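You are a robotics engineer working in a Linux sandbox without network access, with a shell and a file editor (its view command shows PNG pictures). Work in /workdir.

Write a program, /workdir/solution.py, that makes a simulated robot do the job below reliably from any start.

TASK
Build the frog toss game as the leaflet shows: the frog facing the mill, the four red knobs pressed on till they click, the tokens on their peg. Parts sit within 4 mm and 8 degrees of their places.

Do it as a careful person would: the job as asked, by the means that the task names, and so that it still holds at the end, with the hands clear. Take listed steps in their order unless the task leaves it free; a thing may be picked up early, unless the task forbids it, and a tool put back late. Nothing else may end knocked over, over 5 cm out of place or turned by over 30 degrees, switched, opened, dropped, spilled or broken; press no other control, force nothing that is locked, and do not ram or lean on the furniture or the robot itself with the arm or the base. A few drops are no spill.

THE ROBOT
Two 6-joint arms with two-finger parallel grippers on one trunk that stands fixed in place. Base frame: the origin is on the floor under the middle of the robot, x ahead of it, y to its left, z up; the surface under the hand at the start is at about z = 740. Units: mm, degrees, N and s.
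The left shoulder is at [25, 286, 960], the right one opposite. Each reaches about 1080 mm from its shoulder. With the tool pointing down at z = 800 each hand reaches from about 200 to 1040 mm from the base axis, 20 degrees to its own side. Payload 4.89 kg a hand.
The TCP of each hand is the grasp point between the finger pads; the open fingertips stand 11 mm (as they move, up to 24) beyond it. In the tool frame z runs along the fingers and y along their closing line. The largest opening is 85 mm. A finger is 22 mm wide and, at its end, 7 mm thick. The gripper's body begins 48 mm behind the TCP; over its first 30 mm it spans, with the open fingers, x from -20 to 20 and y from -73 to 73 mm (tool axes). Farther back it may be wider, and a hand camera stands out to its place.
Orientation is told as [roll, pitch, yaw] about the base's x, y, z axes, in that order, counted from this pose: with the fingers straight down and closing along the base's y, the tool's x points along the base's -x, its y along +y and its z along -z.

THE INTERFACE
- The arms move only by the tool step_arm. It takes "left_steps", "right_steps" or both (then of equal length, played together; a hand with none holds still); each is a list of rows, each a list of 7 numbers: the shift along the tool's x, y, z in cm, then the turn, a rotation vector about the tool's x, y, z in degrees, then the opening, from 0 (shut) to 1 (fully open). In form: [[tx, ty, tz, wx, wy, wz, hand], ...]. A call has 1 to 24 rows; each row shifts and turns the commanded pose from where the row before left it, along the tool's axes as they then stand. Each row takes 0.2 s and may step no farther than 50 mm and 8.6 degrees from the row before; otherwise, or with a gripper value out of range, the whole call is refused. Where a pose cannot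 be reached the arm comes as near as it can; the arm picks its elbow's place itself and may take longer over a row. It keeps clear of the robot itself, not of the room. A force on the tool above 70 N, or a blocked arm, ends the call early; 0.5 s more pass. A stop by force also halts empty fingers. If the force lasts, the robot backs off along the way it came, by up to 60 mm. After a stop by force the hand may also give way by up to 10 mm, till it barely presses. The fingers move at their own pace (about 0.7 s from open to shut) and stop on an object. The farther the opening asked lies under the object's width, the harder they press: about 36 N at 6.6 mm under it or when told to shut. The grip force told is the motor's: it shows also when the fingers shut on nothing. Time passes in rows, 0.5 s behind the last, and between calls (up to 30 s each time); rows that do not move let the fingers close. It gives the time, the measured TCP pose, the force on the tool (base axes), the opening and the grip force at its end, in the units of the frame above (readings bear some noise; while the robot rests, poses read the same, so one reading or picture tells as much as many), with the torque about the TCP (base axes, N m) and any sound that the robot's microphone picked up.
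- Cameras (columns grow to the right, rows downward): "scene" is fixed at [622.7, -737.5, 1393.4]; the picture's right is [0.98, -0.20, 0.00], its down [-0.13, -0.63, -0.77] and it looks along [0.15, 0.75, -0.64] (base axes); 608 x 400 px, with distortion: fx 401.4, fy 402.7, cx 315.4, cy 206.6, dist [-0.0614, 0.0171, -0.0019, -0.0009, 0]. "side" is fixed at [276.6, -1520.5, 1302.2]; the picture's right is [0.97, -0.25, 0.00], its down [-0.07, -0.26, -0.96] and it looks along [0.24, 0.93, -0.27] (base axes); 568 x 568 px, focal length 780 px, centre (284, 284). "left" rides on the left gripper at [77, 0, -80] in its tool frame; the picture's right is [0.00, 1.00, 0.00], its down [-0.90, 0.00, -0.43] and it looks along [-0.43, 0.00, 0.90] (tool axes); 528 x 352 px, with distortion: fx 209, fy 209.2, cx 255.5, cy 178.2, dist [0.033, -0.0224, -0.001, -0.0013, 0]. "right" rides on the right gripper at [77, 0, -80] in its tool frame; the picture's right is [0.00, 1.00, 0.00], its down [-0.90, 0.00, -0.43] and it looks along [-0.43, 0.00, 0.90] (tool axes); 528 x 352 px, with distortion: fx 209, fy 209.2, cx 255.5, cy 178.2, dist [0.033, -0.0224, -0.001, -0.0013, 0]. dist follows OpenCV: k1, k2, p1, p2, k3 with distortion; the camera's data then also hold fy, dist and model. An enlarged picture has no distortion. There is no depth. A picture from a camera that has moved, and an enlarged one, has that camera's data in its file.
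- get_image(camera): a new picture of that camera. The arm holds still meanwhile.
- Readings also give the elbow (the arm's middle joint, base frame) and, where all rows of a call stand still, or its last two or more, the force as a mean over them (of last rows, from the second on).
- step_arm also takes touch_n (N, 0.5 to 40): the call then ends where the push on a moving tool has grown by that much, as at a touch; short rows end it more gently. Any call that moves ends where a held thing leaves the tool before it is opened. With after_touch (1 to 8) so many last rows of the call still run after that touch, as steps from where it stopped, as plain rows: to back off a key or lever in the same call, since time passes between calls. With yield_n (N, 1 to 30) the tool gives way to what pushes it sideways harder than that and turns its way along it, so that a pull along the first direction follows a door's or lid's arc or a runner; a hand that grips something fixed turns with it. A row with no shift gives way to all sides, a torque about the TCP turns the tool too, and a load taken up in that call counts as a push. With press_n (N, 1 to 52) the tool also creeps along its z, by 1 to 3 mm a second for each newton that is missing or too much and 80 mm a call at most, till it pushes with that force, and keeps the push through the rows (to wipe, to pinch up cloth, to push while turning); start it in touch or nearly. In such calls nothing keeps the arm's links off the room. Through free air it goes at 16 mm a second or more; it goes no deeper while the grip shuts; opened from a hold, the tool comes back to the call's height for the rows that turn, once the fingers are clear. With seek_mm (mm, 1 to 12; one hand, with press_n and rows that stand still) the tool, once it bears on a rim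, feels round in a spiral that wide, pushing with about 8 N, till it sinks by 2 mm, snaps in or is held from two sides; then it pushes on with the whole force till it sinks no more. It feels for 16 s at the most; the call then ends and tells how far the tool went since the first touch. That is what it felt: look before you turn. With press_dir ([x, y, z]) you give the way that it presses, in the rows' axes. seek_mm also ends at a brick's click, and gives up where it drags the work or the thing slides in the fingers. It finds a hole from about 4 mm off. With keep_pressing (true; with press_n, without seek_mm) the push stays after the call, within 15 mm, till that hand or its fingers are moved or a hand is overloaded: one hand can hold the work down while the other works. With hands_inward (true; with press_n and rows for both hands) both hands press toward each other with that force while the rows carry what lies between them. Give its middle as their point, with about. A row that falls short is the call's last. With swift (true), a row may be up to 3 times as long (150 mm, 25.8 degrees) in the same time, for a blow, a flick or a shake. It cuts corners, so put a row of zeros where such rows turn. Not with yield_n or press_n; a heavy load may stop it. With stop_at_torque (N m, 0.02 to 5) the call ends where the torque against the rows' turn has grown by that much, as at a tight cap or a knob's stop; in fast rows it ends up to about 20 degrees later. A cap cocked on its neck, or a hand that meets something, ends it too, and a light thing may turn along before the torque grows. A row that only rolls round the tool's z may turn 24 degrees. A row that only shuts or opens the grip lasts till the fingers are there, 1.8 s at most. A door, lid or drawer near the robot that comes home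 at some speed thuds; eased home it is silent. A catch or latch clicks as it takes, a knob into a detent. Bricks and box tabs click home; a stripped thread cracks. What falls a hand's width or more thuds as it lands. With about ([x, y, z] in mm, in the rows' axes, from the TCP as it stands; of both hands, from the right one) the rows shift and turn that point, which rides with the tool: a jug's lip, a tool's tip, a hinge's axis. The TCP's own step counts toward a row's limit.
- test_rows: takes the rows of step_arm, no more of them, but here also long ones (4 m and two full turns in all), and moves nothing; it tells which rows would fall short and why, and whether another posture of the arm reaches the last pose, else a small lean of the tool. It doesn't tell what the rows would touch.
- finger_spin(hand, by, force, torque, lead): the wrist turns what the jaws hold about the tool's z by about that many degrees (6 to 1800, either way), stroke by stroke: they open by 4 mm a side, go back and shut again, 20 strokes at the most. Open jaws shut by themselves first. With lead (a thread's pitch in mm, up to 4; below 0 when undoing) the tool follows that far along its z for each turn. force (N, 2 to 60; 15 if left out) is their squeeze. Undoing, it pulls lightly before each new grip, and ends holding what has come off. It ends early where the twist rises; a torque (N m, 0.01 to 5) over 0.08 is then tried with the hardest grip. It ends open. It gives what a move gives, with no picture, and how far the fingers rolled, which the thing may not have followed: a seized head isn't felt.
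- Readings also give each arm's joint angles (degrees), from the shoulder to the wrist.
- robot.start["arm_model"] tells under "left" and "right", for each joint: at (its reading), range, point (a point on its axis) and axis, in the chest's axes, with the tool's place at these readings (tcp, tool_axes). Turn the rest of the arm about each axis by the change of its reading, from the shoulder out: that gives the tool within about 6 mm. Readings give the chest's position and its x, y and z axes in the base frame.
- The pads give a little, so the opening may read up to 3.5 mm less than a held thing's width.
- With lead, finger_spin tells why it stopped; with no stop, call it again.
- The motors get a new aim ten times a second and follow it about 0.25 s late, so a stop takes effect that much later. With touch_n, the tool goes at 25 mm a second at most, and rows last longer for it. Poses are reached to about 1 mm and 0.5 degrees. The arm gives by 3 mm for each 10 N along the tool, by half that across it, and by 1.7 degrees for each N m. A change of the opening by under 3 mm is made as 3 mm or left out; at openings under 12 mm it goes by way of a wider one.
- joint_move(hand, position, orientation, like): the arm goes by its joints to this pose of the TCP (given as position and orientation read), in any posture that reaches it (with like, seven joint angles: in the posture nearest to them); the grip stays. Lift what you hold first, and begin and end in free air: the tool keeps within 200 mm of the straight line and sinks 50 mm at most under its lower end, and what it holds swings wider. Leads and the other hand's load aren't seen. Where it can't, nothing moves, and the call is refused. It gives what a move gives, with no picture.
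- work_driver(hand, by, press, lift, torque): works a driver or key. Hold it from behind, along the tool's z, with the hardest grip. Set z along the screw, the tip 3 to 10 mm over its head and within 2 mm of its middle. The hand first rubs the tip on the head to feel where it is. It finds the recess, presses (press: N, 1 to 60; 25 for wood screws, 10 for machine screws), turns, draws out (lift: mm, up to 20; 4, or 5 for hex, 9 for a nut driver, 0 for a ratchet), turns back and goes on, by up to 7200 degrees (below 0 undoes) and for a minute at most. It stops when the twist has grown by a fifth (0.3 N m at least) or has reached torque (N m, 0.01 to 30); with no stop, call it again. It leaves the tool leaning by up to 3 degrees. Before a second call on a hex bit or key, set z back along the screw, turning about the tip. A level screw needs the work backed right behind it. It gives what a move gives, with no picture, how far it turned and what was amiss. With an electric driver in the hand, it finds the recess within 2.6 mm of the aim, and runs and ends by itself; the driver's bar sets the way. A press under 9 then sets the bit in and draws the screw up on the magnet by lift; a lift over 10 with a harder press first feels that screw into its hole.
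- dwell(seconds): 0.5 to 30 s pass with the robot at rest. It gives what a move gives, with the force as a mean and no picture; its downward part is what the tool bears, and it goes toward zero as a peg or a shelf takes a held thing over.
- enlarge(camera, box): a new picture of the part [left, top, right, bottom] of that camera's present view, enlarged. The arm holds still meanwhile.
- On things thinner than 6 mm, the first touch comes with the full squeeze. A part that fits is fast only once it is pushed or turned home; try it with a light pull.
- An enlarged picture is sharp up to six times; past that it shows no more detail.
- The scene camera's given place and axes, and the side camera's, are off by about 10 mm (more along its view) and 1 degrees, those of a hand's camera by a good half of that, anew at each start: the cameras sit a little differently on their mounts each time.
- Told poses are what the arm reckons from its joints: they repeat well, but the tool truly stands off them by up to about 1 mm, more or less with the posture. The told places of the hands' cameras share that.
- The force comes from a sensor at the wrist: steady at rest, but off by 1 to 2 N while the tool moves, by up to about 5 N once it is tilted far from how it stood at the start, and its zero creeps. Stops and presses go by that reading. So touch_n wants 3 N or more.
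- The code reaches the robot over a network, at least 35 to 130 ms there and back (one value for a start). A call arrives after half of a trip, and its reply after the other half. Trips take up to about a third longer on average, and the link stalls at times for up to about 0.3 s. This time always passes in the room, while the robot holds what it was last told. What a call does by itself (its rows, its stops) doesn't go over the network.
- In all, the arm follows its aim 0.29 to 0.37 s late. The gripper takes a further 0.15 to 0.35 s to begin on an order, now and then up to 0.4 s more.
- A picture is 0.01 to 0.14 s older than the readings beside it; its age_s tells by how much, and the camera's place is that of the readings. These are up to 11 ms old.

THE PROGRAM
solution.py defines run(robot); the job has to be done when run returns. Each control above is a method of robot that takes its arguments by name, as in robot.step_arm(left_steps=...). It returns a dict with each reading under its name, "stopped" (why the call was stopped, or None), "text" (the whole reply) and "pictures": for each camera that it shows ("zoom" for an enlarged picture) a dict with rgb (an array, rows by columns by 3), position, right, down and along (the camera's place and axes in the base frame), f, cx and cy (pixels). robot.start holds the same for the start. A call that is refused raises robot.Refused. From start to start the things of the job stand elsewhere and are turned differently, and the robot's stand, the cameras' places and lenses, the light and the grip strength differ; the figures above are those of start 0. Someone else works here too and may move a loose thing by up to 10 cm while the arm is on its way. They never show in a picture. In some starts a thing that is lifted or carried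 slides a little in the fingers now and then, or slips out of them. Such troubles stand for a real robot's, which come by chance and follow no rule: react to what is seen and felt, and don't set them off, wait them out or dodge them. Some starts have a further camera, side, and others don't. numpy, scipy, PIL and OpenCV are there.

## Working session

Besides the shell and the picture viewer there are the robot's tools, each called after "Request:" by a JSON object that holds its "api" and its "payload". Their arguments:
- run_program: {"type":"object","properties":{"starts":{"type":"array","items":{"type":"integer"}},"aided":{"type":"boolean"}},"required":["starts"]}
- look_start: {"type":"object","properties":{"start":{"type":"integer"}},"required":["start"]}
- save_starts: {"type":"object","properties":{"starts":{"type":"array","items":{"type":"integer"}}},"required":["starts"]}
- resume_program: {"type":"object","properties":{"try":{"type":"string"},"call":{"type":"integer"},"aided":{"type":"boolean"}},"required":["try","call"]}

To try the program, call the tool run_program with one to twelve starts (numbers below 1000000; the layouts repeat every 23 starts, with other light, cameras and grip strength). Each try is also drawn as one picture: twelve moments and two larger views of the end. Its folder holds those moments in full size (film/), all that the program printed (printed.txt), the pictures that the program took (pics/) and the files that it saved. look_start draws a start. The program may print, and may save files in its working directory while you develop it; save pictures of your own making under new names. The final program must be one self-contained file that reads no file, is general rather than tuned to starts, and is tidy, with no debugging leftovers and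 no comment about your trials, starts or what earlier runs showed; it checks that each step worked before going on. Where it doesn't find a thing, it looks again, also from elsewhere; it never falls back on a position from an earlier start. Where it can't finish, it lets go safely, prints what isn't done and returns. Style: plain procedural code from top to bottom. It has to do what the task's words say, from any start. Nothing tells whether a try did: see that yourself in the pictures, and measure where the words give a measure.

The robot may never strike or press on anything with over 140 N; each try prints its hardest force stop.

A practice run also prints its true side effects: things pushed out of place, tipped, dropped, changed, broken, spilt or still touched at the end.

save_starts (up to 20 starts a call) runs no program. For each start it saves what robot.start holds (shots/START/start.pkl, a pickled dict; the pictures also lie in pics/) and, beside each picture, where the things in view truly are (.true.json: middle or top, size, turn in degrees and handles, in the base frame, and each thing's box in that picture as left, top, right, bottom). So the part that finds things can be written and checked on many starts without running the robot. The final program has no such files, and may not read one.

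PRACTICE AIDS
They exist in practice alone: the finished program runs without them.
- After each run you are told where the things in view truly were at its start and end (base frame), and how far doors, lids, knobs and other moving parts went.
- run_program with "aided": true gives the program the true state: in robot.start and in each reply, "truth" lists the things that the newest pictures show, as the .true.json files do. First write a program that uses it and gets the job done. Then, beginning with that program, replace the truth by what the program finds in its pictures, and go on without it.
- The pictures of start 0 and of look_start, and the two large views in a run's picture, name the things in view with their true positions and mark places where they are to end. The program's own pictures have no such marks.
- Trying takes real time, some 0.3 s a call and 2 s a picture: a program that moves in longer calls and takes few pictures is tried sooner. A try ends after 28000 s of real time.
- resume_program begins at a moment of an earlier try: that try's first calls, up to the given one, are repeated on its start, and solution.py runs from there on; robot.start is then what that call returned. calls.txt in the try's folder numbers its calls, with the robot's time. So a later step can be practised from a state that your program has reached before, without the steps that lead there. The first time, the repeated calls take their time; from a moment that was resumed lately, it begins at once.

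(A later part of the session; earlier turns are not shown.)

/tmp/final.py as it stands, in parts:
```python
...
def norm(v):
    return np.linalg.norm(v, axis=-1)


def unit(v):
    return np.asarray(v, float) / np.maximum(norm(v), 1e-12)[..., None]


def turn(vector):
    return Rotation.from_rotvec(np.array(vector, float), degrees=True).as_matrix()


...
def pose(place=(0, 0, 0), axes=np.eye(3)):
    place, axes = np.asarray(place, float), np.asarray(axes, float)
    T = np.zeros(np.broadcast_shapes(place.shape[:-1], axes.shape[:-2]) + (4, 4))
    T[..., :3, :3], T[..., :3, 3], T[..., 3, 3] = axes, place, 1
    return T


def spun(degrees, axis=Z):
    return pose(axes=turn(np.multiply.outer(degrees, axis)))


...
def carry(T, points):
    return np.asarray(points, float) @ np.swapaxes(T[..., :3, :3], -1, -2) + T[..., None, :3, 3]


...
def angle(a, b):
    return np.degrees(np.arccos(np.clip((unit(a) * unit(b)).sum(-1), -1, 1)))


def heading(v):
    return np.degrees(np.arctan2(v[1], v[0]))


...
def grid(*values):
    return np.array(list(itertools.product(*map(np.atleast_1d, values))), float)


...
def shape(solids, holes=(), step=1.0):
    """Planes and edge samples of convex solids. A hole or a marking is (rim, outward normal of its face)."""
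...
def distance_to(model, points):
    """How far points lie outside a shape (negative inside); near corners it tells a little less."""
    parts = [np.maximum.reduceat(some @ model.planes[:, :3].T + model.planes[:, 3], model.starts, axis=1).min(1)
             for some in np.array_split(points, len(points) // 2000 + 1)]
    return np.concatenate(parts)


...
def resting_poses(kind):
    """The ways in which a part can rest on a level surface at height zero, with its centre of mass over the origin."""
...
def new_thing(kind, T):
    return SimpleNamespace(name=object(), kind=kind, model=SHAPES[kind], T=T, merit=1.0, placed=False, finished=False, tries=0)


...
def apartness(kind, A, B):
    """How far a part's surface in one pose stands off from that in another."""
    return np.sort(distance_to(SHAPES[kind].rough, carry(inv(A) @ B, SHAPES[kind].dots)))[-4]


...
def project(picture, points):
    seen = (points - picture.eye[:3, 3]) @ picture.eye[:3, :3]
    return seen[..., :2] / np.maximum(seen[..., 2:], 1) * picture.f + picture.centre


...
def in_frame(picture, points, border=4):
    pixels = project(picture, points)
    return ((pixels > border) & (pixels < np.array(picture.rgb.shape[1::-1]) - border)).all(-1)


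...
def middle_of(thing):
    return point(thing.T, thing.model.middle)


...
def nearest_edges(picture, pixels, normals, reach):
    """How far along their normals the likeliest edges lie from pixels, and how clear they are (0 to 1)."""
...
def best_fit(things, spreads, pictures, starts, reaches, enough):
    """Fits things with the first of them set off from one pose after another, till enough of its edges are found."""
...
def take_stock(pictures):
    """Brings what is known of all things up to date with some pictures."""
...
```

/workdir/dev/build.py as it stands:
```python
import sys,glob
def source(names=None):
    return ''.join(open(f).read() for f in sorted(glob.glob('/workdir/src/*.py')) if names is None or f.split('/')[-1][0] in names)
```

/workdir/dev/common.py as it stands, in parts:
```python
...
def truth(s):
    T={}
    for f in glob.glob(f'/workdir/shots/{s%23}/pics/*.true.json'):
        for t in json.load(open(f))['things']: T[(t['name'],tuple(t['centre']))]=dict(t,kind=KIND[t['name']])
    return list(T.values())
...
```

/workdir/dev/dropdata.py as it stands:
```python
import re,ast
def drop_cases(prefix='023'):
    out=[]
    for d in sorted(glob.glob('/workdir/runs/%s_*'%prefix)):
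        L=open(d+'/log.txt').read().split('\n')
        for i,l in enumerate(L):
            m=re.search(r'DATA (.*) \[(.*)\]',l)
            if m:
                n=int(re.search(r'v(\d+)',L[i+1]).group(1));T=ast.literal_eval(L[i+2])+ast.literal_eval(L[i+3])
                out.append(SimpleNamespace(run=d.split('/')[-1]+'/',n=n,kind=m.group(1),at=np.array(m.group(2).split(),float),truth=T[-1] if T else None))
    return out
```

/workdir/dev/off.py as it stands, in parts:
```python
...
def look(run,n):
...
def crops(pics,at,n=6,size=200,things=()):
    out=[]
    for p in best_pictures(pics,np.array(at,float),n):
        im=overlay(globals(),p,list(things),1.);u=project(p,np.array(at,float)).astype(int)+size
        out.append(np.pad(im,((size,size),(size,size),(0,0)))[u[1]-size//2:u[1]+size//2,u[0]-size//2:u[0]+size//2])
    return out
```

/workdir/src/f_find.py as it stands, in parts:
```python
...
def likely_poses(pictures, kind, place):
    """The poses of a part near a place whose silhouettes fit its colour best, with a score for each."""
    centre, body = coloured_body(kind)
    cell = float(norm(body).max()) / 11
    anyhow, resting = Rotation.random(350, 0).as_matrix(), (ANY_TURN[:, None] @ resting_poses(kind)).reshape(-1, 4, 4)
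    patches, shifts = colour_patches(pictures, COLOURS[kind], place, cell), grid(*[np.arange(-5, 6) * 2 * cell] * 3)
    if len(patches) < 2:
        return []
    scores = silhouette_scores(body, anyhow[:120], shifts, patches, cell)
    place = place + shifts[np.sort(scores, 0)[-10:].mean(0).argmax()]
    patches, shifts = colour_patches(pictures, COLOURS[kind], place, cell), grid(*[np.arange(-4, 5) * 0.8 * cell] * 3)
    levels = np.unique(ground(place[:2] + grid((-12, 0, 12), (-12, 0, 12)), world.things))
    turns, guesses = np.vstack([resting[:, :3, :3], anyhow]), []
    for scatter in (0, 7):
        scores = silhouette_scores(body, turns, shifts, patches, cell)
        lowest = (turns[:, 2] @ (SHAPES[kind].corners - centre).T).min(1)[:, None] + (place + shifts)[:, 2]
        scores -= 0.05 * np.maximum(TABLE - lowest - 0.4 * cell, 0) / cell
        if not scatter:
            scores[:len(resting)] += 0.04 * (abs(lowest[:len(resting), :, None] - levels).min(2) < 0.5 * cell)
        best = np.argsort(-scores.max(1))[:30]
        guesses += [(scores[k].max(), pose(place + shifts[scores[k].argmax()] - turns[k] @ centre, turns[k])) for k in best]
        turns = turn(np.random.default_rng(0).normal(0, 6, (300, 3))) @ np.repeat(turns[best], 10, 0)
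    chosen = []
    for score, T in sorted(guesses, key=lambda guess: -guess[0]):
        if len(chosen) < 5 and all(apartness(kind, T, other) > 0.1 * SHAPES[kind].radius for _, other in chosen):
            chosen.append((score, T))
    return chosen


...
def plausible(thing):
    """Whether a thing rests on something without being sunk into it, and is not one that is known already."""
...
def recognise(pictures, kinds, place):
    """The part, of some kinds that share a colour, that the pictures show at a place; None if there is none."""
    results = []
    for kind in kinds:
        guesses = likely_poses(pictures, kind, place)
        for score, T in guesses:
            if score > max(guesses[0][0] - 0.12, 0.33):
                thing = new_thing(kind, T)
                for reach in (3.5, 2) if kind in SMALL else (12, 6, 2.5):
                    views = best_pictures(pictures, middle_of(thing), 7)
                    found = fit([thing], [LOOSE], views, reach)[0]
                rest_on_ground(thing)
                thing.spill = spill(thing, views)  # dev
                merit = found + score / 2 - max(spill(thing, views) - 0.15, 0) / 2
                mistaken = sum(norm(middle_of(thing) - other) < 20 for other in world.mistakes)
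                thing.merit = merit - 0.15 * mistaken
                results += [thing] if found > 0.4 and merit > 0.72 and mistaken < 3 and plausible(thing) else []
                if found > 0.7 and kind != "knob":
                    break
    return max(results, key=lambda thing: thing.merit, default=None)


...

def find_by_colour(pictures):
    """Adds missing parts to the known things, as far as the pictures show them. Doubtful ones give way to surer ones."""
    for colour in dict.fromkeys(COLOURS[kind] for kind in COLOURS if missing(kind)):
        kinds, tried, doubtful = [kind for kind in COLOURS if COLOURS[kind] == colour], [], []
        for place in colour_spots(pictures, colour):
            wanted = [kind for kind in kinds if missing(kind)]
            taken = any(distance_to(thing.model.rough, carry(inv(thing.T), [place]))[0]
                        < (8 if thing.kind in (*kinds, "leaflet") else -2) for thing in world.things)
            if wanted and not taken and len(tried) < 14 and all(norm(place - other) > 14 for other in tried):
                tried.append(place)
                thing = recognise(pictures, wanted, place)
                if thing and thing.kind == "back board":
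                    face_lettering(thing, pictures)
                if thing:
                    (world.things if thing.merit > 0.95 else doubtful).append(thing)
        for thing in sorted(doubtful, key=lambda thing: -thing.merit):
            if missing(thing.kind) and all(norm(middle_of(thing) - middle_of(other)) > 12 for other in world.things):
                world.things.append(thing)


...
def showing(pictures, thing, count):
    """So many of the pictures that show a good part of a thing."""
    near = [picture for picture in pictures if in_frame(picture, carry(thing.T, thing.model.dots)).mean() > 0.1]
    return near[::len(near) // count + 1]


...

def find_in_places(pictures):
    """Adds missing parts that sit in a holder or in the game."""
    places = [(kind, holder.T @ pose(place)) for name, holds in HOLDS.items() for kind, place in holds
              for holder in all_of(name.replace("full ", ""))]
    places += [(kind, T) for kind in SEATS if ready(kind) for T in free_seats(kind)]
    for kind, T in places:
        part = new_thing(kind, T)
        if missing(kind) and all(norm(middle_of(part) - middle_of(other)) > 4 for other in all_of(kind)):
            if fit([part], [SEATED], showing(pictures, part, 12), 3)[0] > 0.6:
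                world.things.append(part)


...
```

View /workdir/m.png

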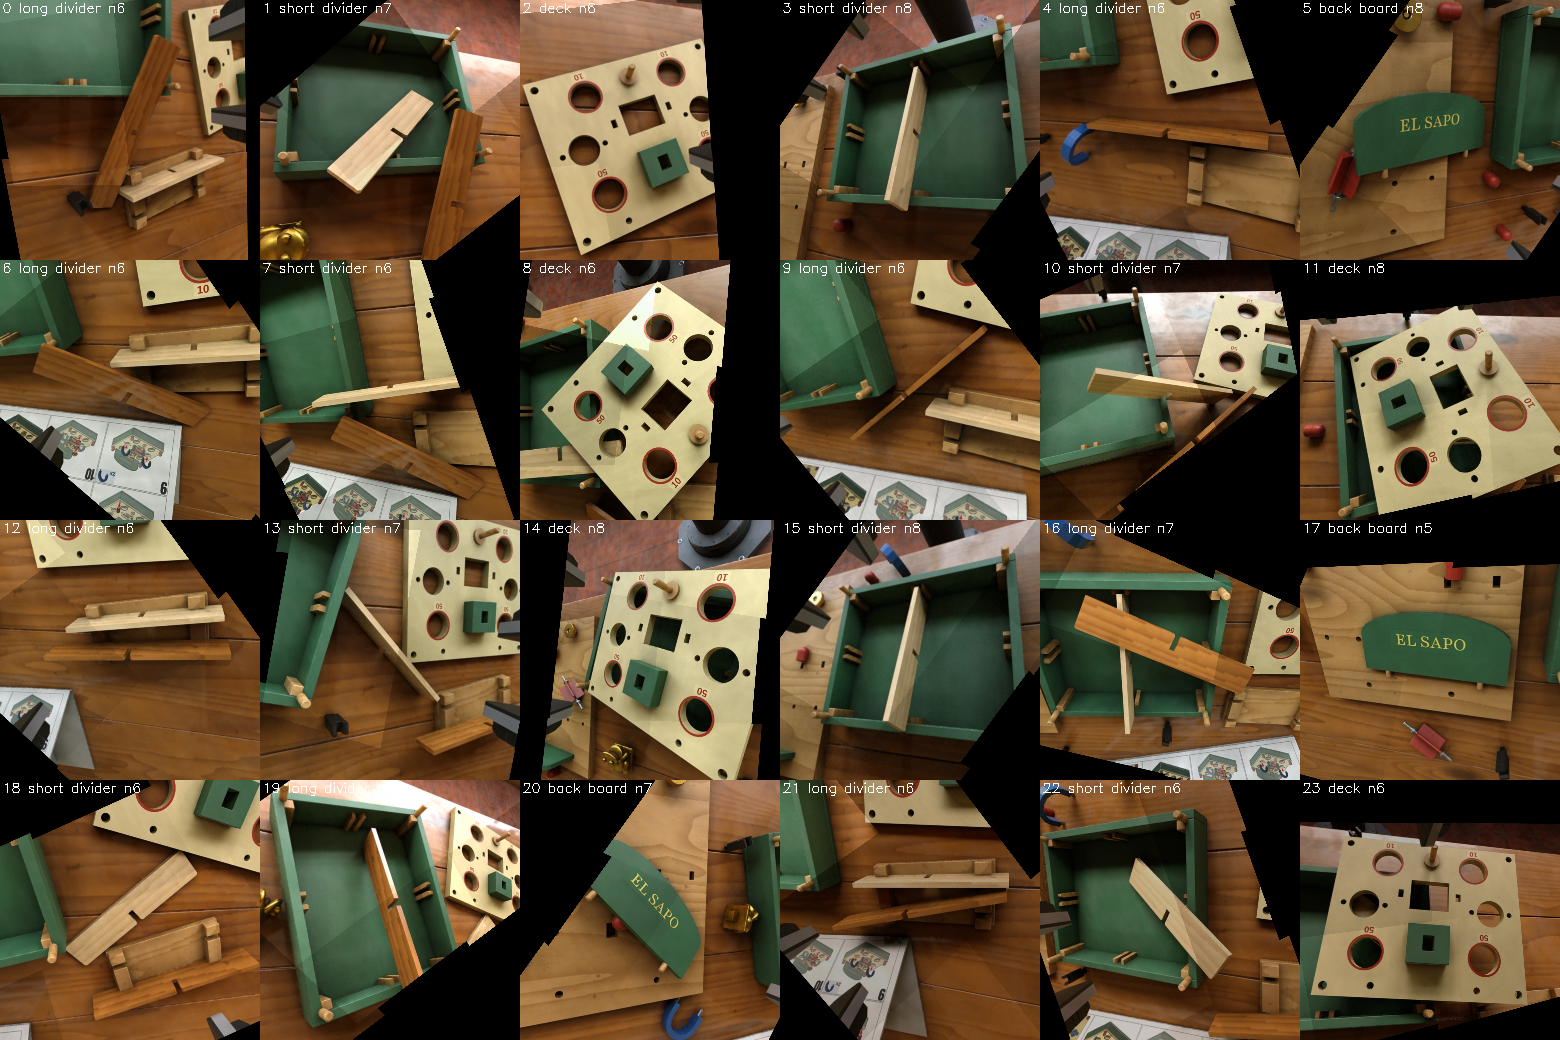

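```bash
cd /workdir; cat > dev/r6.py <<'E'
exec(open('/workdir/dev/off.py').read());exec(open('/workdir/dev/dropdata.py').read())
show=lambda *a:None
C=drop_cases();sel=list(map(int,sys.argv[1:]))
world.now={'time_s':0};world.held=dict.fromkeys(HANDS);world.mistakes=[];world.doubts=[]
def note(*a): pass
for k in sel:
    c=C[k];pics,_,_=look(c.run,c.n);t0=time.process_time();before=list(world.things)
    world.mistakes=[];take_stock(pics)
    print(k,c.kind,'truth',c.truth['centre'],c.truth['yaw'],c.truth['tilt'],'%.0fs'%(time.process_time()-t0))
    for t in world.things:
        if t not in before: print('     +',t.kind,middle_of(t).round(),'yaw %.0f tilt %.0f m %.2f'%(heading(t.T[:3,0]),angle(t.T[:3,2],Z),t.merit))
    for t in before:
        if t not in world.things: print('     -',t.kind,middle_of(t).round())
    sys.stdout.flush()
E
export OMP_NUM_THREADS=1; (python dev/r6.py 2 5 8 11 > /tmp/a.txt 2>&1 & python dev/r6.py 14 17 20 23 > /tmp/b.txt 2>&1; wait); cat /tmp/a.txt /tmp/b.txt; python -c "
import cv2;print(cv2.__version__,hasattr(cv2,'createLineSegmentDetector'),hasattr(cv2,'ximgproc'))"
```

```text
2 deck truth [786.0, 566.0, 763.0] -70.0 0 2s
     + deck [786. 567. 763.] yaw -70 tilt 0 m 1.00
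5 back board truth [685.0, -104.0, 768.0] -89.0 90 4s
     + back board [ 685. -104.  768.] yaw 91 tilt 90 m 1.66
8 deck truth [775.0, 363.0, 797.0] 140.0 13 6s
     + deck [777. 355. 765.] yaw 140 tilt 167 m 1.36
11 deck truth [759.0, 150.0, 829.0] -161.0 17 11s
     + deck [753. 157. 802.] yaw 19 tilt 167 m 1.02
14 deck truth [674.0, 116.0, 827.0] -106.0 7 11s
     + deck [675. 122. 797.] yaw -110 tilt 176 m 1.03
17 back board truth [822.0, -117.0, 760.0] -92.0 90 7s
     + back board [ 822. -117.  760.] yaw 88 tilt 90 m 1.40
     + knob [ 882. -564.  749.] yaw 83 tilt 89 m 0.89
     - knob [ 778. -200.  765.]
20 back board truth [740.0, -63.0, 772.0] -136.0 105 6s
     + back board [739. -64. 772.] yaw 44 tilt 105 m 1.70
     + knob [754. -95. 765.] yaw 9 tilt 87 m 1.19
     - knob [778. -89. 766.]
23 deck truth [793.0, 283.0, 829.0] -95.0 9 9s
     + deck [789. 285. 796.] yaw 85 tilt 171 m 1.26
4.12.0 True False
```

```bash
cd /workdir; python - <<'E'
p='src/f_find.py';s=open(p).read()
new='''# ---------------------------------------------------------------- finding a divider by its long edges

def edge_support(pictures, points, along):
    """How well the pictures agree that edges run through points in some directions (0 to 1)."""
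    flat, along = points.reshape(-1, 3), np.broadcast_to(along, points.shape).reshape(-1, 3)
    total, count = np.zeros(len(flat)), np.ones(len(flat))
    for picture in pictures:
        i = np.flatnonzero(in_frame(picture, flat))
        if len(i):
            pixels = project(picture, flat[i])
            offsets, clearness = nearest_edges(picture, pixels, unit(project(picture, flat[i] + along[i]) - pixels)[:, ::-1] * (1, -1), 3)
            total[i] += clearness ** 2 * np.exp(-(offsets / 2.2) ** 2)
            count[i] += 1
    return (total / count).reshape(points.shape[:-1])


def straight_edges(pictures):
    """The straight edges in space that belong to no known thing, as pairs of ends; the surest come first."""
    rays, eyes = [np.zeros((0, 2, 3))], [np.zeros((0, 3))]
    for picture in pictures:
        lines = cv2.createLineSegmentDetector(scale=0.6).detect(np.uint8(70 * np.log1p(picture.rgb[..., :2].mean(2) / 8)))[0]
        lines = np.reshape([] if lines is None else lines, (-1, 2, 2))
        lines = lines[norm(lines[:, 0] - lines[:, 1]) > 45]
        rays.append(unit(np.dstack([(lines - picture.centre) / picture.f, np.ones((len(lines), 2))])) @ picture.eye[:3, :3].T)
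        eyes.append(np.tile(picture.eye[:3, 3], (len(lines), 1)))
    rays, eyes = np.vstack(rays), np.vstack(eyes)
    normals, edges = unit(np.cross(rays[:, 0], rays[:, 1])), [np.zeros((0, 2, 3))]
    for eye, pair, normal in zip(eyes, rays, normals):
        j = np.flatnonzero((abs(normals @ normal) < 0.96) & (norm(eyes - eye) > 30))
        ends = eye + pair * (((eyes[j] - eye) * normals[j]).sum(1)[:, None] / (normals[j] @ pair.T + 1e-9))[..., None]
        seen = angle((ends.mean(1) - eyes[j])[:, None], rays[j]).max(1) < angle(rays[j, 0], rays[j, 1])
        heights, rise = ends[..., 2] - TABLE, abs(unit(ends[:, 1] - ends[:, 0])[:, 2])
        edges.append(ends[seen & (heights.min(1) > -1) & (heights.max(1) > 4) & (heights.max(1) < 140) & (rise < 0.75)])
    edges = np.vstack(edges)
    points = edges[:, :1] + np.linspace(0.1, 0.9, 5)[:, None] * (edges[:, 1:] - edges[:, :1])
    for thing in world.things:
        near = np.flatnonzero(norm(points[:, 2] - middle_of(thing)) < thing.model.radius)
        within = near[(distance_to(thing.model.rough, carry(inv(thing.T), points[near].reshape(-1, 3))) < 2.5).reshape(-1, 5).sum(1) > 2]
        edges, points = np.delete(edges, within, 0), np.delete(points, within, 0)
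    along = edges[:, 1:] - edges[:, :1]
    merit = edge_support(pictures, points, unit(along)).mean(1) * norm(along[:, 0]).clip(None, 150) ** 0.3
    chosen = []
    for edge in edges[np.argsort(-merit)[:300]]:
        if len(chosen) < 12 and all(norm(np.cross(edge - a, unit(b - a))).max() > 3 for a, b in chosen):
            chosen.append(edge)
    return chosen


def planks_along(pictures, model, start, end):
    """Poses of a plank that has a long edge through two points, each with how well the pictures bear out its other edges."""
    (length, _, width), along = model.high - model.low, unit(end - start)
    asides = turn(np.arange(0, 360, 3)[:, None] * along) @ unit(np.cross(along, Z))
    supports = edge_support(pictures, np.linspace(start, end, 9) + width * asides[:, None], along).mean(1)
    peaks = np.flatnonzero(supports == ndimage.maximum_filter1d(supports, 5, mode="wrap"))
    steps, span = (start + end) / 2 + np.arange(-length, length, 1.5)[:, None] * along, int(round(length / 1.5))
    guesses = []
    for aside in asides[peaks[np.argsort(-supports[peaks])[:3]]]:
        ends = edge_support(pictures, steps[:, None] + np.linspace(0.15, 0.85, 5)[:, None] * width * aside, aside).mean(1)
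        sides = edge_support(pictures, steps[:, None] + np.outer((0, width), aside), along).mean(1).cumsum()
        scores = ndimage.uniform_filter1d(ends[:-span] + ends[span:] + 4 * (sides[span:] - sides[:-span]) / span, 2)
        middle, across = steps[scores.argmax()] + (length * along + width * aside) / 2, np.cross(aside, along)
        guesses += [(scores.max(), pose(middle + 3 * side * across, np.c_[along, across, aside])) for side in BOTH]
    return guesses


def find_divider(pictures, kind):
    """Adds a divider that lies or leans anywhere, if the pictures show it."""
    model, results = SHAPES[kind], []
    guesses = [guess for edge in straight_edges(pictures) for guess in planks_along(pictures, model, *edge)]
    for _, T in sorted(guesses, key=lambda guess: -guess[0])[:14]:
        thing = new_thing(kind, T @ pose(-model.middle))
        thing.merit = best_fit([thing], [LOOSE], showing(pictures, thing, 14), [thing.T], (3, 1.5), 1)[0]
        results += [thing] if thing.merit > 0.4 and plausible(thing) else []
    print([round(t.merit,2) for t in results])  # dev
    for thing in sorted(results, key=lambda thing: -thing.merit)[:1]:
        ways = thing.T @ pose(model.middle) @ spun(np.array([0, 180]), X) @ pose(-model.middle)
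        notch = grid((-3.35, 3.35), (-3, 3), np.arange(4, 15, 2) + 20 * (kind == "long divider"))
        print([edge_support(pictures, carry(T, notch), T[:3, 2]).mean() for T in ways])  # dev
        thing.T = max(ways, key=lambda T: edge_support(pictures, carry(T, notch), T[:3, 2]).mean())
        world.things.append(thing)


# ---------------------------------------------------------------- taking stock

def find_in_places(pictures):'''
s=s.replace("def find_in_places(pictures):",new)
s=s.replace('''    find_by_colour(pictures)

''','''    find_by_colour(pictures)
    for kind in filter(missing, DIVIDERS):
        find_divider(pictures, kind)

''')
s=s.replace('''    anyhow, resting = Rotation.random(350, 0).as_matrix(), (ANY_TURN[:, None] @ resting_poses(kind)).reshape(-1, 4, 4)
''','''    anyhow, resting = Rotation.random(3500, 0).as_matrix(), (ANY_TURN[:, None] @ resting_poses(kind)).reshape(-1, 4, 4)
    lowest_tilt = 0.75 if kind == "deck" else -2
    anyhow, resting = anyhow[anyhow[:, 2, 2] > lowest_tilt][:350], resting[resting[:, 2, 2] > lowest_tilt]
''')
s=s.replace('''        guesses = likely_poses(pictures, kind, place)
''','''        guesses = likely_poses(pictures, kind, place)
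        guesses = [(score, T @ twin) for score, T in guesses for twin in HALF_TURN[:1 + (kind == "deck")]]
''')
open(p,'w').write(s)
E
python - <<'E'
from scipy.spatial.transform import Rotation as R;import numpy as np
print(np.allclose(R.random(350,0).as_matrix(),R.random(3500,0).as_matrix()[:350]))
E
cat > dev/r7.py <<'E'
exec(open('/workdir/dev/off.py').read());exec(open('/workdir/dev/dropdata.py').read())
C=drop_cases();sel=list(map(int,sys.argv[1:]))
world.now={'time_s':0};world.held=dict.fromkeys(HANDS);world.mistakes=[];world.doubts=[]
for k in sel:
    c=C[k];pics,_,_=look(c.run,c.n);t0=time.process_time();before=list(world.things)
    find_divider(pics,c.kind)
    print(k,c.kind,'truth',c.truth['centre'],c.truth['yaw'],c.truth['tilt'],'%.0fs'%(time.process_time()-t0))
    for t in world.things:
        if t not in before: print('     +',t.kind,middle_of(t).round(),'yaw %.0f tilt %.0f m %.2f'%(heading(t.T[:3,0]),angle(t.T[:3,2],Z),t.merit),'ERR %.1f %.0f'%(norm(middle_of(t)-c.truth['centre']),angle(t.T[:3,2],Z)-c.truth['tilt']))
    sys.stdout.flush()
E
export OMP_NUM_THREADS=1; (python dev/r7.py 0 1 3 4 6 7 9 10 > /tmp/a.txt 2>&1 & python dev/r7.py 12 13 15 16 18 19 21 22 > /tmp/b.txt 2>&1; wait); cat /tmp/a.txt /tmp/b.txt | sed 's/np.float64//g'
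```

```text
True
[(0.42), (0.6), (0.49), (0.5), (0.5), (0.53)]
[(0.39966059471438786), (0.03540009477965)]
0 long divider truth [859.0, 221.0, 779.0] 167.0 95 3s
     + long divider [859. 220. 779.] yaw -13 tilt 86 m 0.60 ERR 1.3 -9
[(0.64), (0.78), (0.67), (0.82), (0.66), (0.42), (0.67), (0.51), (0.48), (0.51), (0.45)]
[(0.5720441822249991), (0.007854051978872716)]
1 short divider truth [774.0, 154.0, 779.0] -43.0 105 4s
     + short divider [774. 155. 780.] yaw 137 tilt 104 m 0.82 ERR 1.2 -1
[(0.89), (0.51), (0.5), (0.54), (0.64)]
[(0.10505613772130108), (0.5411063760663063)]
3 short divider truth [650.0, 123.0, 789.0] -178.0 15 4s
     + short divider [649. 124. 790.] yaw 2 tilt 15 m 0.89 ERR 1.4 0
[(0.56), (0.66), (0.42), (0.5), (0.43)]
[(0.17646258399188386), (0.3754541649143556)]
4 long divider truth [812.0, 317.0, 759.0] -93.0 0 4s
     + long divider [815. 317. 759.] yaw 87 tilt 9 m 0.66 ERR 3.0 9
[(0.46)]
[(0.26998637317476526), (0.4199507106436042)]
6 long divider truth [956.0, 360.0, 780.0] -124.0 90 2s
     + long divider [913. 654. 764.] yaw -90 tilt 174 m 0.46 ERR 297.8 84
[(0.4), (0.88), (0.46), (0.78), (0.78), (0.62), (0.62), (0.65), (0.78), (0.6), (0.79), (0.47)]
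[(0.04464812619597155), (0.3979047969933278)]
7 short divider truth [856.0, 339.0, 794.0] -83.0 16 4s
     + short divider [856. 338. 795.] yaw 97 tilt 16 m 0.88 ERR 1.2 0
[(0.54), (0.5), (0.45), (0.47), (0.61), (0.61), (0.58), (0.55), (0.53)]
[(0.14249017727542643), (0.3646824512812201)]
9 long divider truth [855.0, 274.0, 759.0] -50.0 0 3s
     + long divider [853. 273. 761.] yaw 130 tilt 5 m 0.61 ERR 2.9 5
[(0.52), (0.59), (0.83), (0.46), (0.5), (0.52), (0.43), (0.47), (0.47), (0.49)]
[(0.05210525663274699), (0.44146942328987243)]
10 short divider truth [800.0, 244.0, 803.0] -81.0 33 4s
     + short divider [800. 244. 804.] yaw 99 tilt 33 m 0.83 ERR 0.7 -0
[(0.57), (0.4), (0.46), (0.46), (0.63), (0.64), (0.65), (0.95), (0.46), (0.65)]
[(0.19052533121624823), (0.20003200993070314)]
12 long divider truth [868.0, 428.0, 779.0] -85.0 0 3s
     + long divider [1080.  223.  768.] yaw -50 tilt 31 m 0.95 ERR 294.9 31
[(0.55), (0.81), (0.51), (0.53), (0.5)]
[(0.13585277271643054), (0.500605016536339)]
13 short divider truth [757.0, 278.0, 759.0] -136.0 0 3s
     + short divider [756. 278. 760.] yaw 44 tilt 0 m 0.81 ERR 1.1 0
[(0.48), (0.45), (0.77), (0.43), (0.52), (0.87), (0.9), (0.4)]
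[(0.09719718682926771), (0.4157330564360011)]
15 short divider truth [744.0, 130.0, 788.0] 0.0 14 4s
     + short divider [744. 131. 790.] yaw -0 tilt 14 m 0.90 ERR 1.8 0
[(0.64), (0.9), (0.57), (0.84), (0.59), (0.58)]
[(0.47871945327455445), (0.04224259510393741)]
16 long divider truth [716.0, 188.0, 797.0] -116.0 106 4s
     + long divider [715. 188. 798.] yaw 64 tilt 105 m 0.90 ERR 1.4 -1
[(0.71), (0.76), (0.79), (0.86), (0.44), (0.45)]
[(0.5988141163482342), (0.00978448579082695)]
18 short divider truth [809.0, 422.0, 743.0] -48.0 90 4s
     + short divider [809. 421. 743.] yaw 132 tilt 90 m 0.86 ERR 0.7 0
[(0.91), (0.51), (0.58), (0.75), (0.63), (0.66), (0.55), (0.64)]
[(0.25382252013456547), (0.6423535278712721)]
19 long divider truth [755.0, 239.0, 790.0] 7.0 13 4s
     + long divider [754. 238. 791.] yaw -173 tilt 13 m 0.91 ERR 1.3 -0
[(0.49), (0.64), (0.58), (0.72), (0.62)]
[(0.22987748121243132), (0.27116883356694177)]
21 long divider truth [936.0, 414.0, 779.0] -76.0 0 3s
     + long divider [1149.  411.  796.] yaw 9 tilt 141 m 0.72 ERR 214.0 141
[(0.58), (0.87), (0.53), (0.79), (0.45), (0.82), (0.87), (0.66), (0.5), (0.52), (0.42), (0.51)]
[(0.6801135533891531), (0.007953229785341636)]
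22 short divider truth [824.0, 257.0, 783.0] -127.0 77 4s
     + short divider [824. 256. 783.] yaw 53 tilt 78 m 0.87 ERR 0.8 1
```

```bash
cd /workdir; cat > dev/r8.py <<'E'
exec(open('/workdir/dev/off.py').read());exec(open('/workdir/dev/dropdata.py').read())
C=drop_cases();ims=[]
for k in map(int,sys.argv[1:]):
    c=C[k];pics,_,_=look(c.run,c.n);m=SHAPES[c.kind];t=c.truth
    pitch=np.degrees(np.arcsin((t['foot_top_z'][1]-t['foot_top_z'][0]-6)/219)) if t['tilt']>60 else 0
    best=None
    for r in (t['tilt'],-t['tilt']):
      for pp in (pitch,-pitch):
        th=new_thing(c.kind,pose(t['centre'])@spun(t['yaw'])@spun(pp,Y)@spun(r,X)@pose(-m.middle));V=showing(pics,th,14)
        f=best_fit([th],[LOOSE],V,[th.T],(3,1.5),1)[0]
        if best is None or f>best[0]: best=f,th
    f,th=best
    print(k,'truth fit %.2f'%f,middle_of(th)-t['centre'],angle(th.T[:3,2],Z).round(),plausible(th))
    E=straight_edges(pics);print('  edges',[(round(distance_to(m.rough,carry(inv(th.T),e)).max()),round(norm(e[1]-e[0]))) for e in E])
    G=sorted([g for e in E for g in planks_along(pics,m,*e)],key=lambda g:-g[0])[:20]
    print('  guesses',[(round(s,2),round(apartness(c.kind,th.T,T@pose(-m.middle)))) for s,T in G[::2]])
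    row=crops(pics,middle_of(th),3,330,[]);ims.append(np.hstack(row))
cv2.imwrite('/workdir/m.png',np.vstack(ims)[...,::-1])
E
OMP_NUM_THREADS=1 python dev/r8.py 0 4 6 9 12 21 2>&1 | sed 's/np.float64//g'
```

```text
0 truth fit 0.87 [ 0.45 -0.09  0.47] 95.0 True
  edges [(2, 150), (161, 74), (95, 106), (118, 76), (252, 95), (144, 166), (122, 75), (182, 170), (157, 135), (156, 137), (104, 108), (140, 63)]
  guesses [((3.27), 150), ((3.19), 293), ((3.18), 9), ((3.14), 249), ((2.88), 185), ((2.87), 240), ((2.84), 233), ((2.67), 287), ((2.66), 28), ((2.64), 225)]
4 truth fit 0.84 [ 0.11 -0.25 -0.13] 0.0 True
  edges [(212, 269), (0, 105), (271, 195), (211, 265), (98, 103), (325, 132), (156, 74), (217, 276), (197, 60), (162, 204), (75, 144), (142, 75)]
  guesses [((3.5), 6), ((3.36), 198), ((3.04), 210), ((3.04), 237), ((3.04), 196), ((3.0), 195), ((2.99), 191), ((2.99), 239), ((2.91), 232), ((2.83), 238)]
6 truth fit 0.79 [ 0.33 -0.33  0.9 ] 90.0 True
  edges [(1, 106), (231, 230), (268, 122), (173, 100), (179, 100), (178, 182), (146, 85), (185, 131), (196, 136), (127, 98), (49, 65), (105, 88)]
  guesses [((3.7), 265), ((3.48), 184), ((3.46), 248), ((3.41), 224), ((3.25), 356), ((3.16), 379), ((3.16), 238), ((3.07), 6), ((2.94), 27), ((2.94), 203)]
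9 truth fit 0.78 [-0.32 -0.24 -0.02] 0.0 True
  edges [(4, 106), (173, 107), (239, 230), (356, 170), (156, 94), (366, 178), (263, 162), (264, 164), (255, 93), (95, 61), (336, 166), (216, 107)]
  guesses [((3.57), 276), ((3.37), 219), ((3.36), 249), ((3.31), 369), ((3.3), 6), ((3.14), 21), ((3.13), 377), ((3.06), 264), ((3.01), 2), ((2.95), 327)]
12 truth fit 0.84 [0.03 0.65 0.19] 0.0 True
  edges [(0, 104), (591, 156), (249, 223), (51, 122), (226, 148), (233, 151), (396, 247), (55, 97), (2, 101), (178, 89), (31, 167), (186, 161)]
  guesses [((3.79), 616), ((3.68), 630), ((3.67), 442), ((3.36), 249), ((3.2), 6), ((3.19), 261), ((3.16), 240), ((2.85), 260), ((2.85), 294), ((2.84), 407)]
21 truth fit 0.87 [ 0.47 -0.88 -0.05] 0.0 True
  edges [(254, 164), (333, 166), (1, 97), (248, 152), (218, 139), (204, 124), (111, 216), (265, 111), (198, 143), (386, 219), (222, 92), (209, 132)]
  guesses [((3.37), 369), ((3.08), 278), ((3.06), 246), ((3.05), 474), ((2.94), 6), ((2.93), 386), ((2.92), 292), ((2.82), 243), ((2.81), 298), ((2.79), 193)]
```

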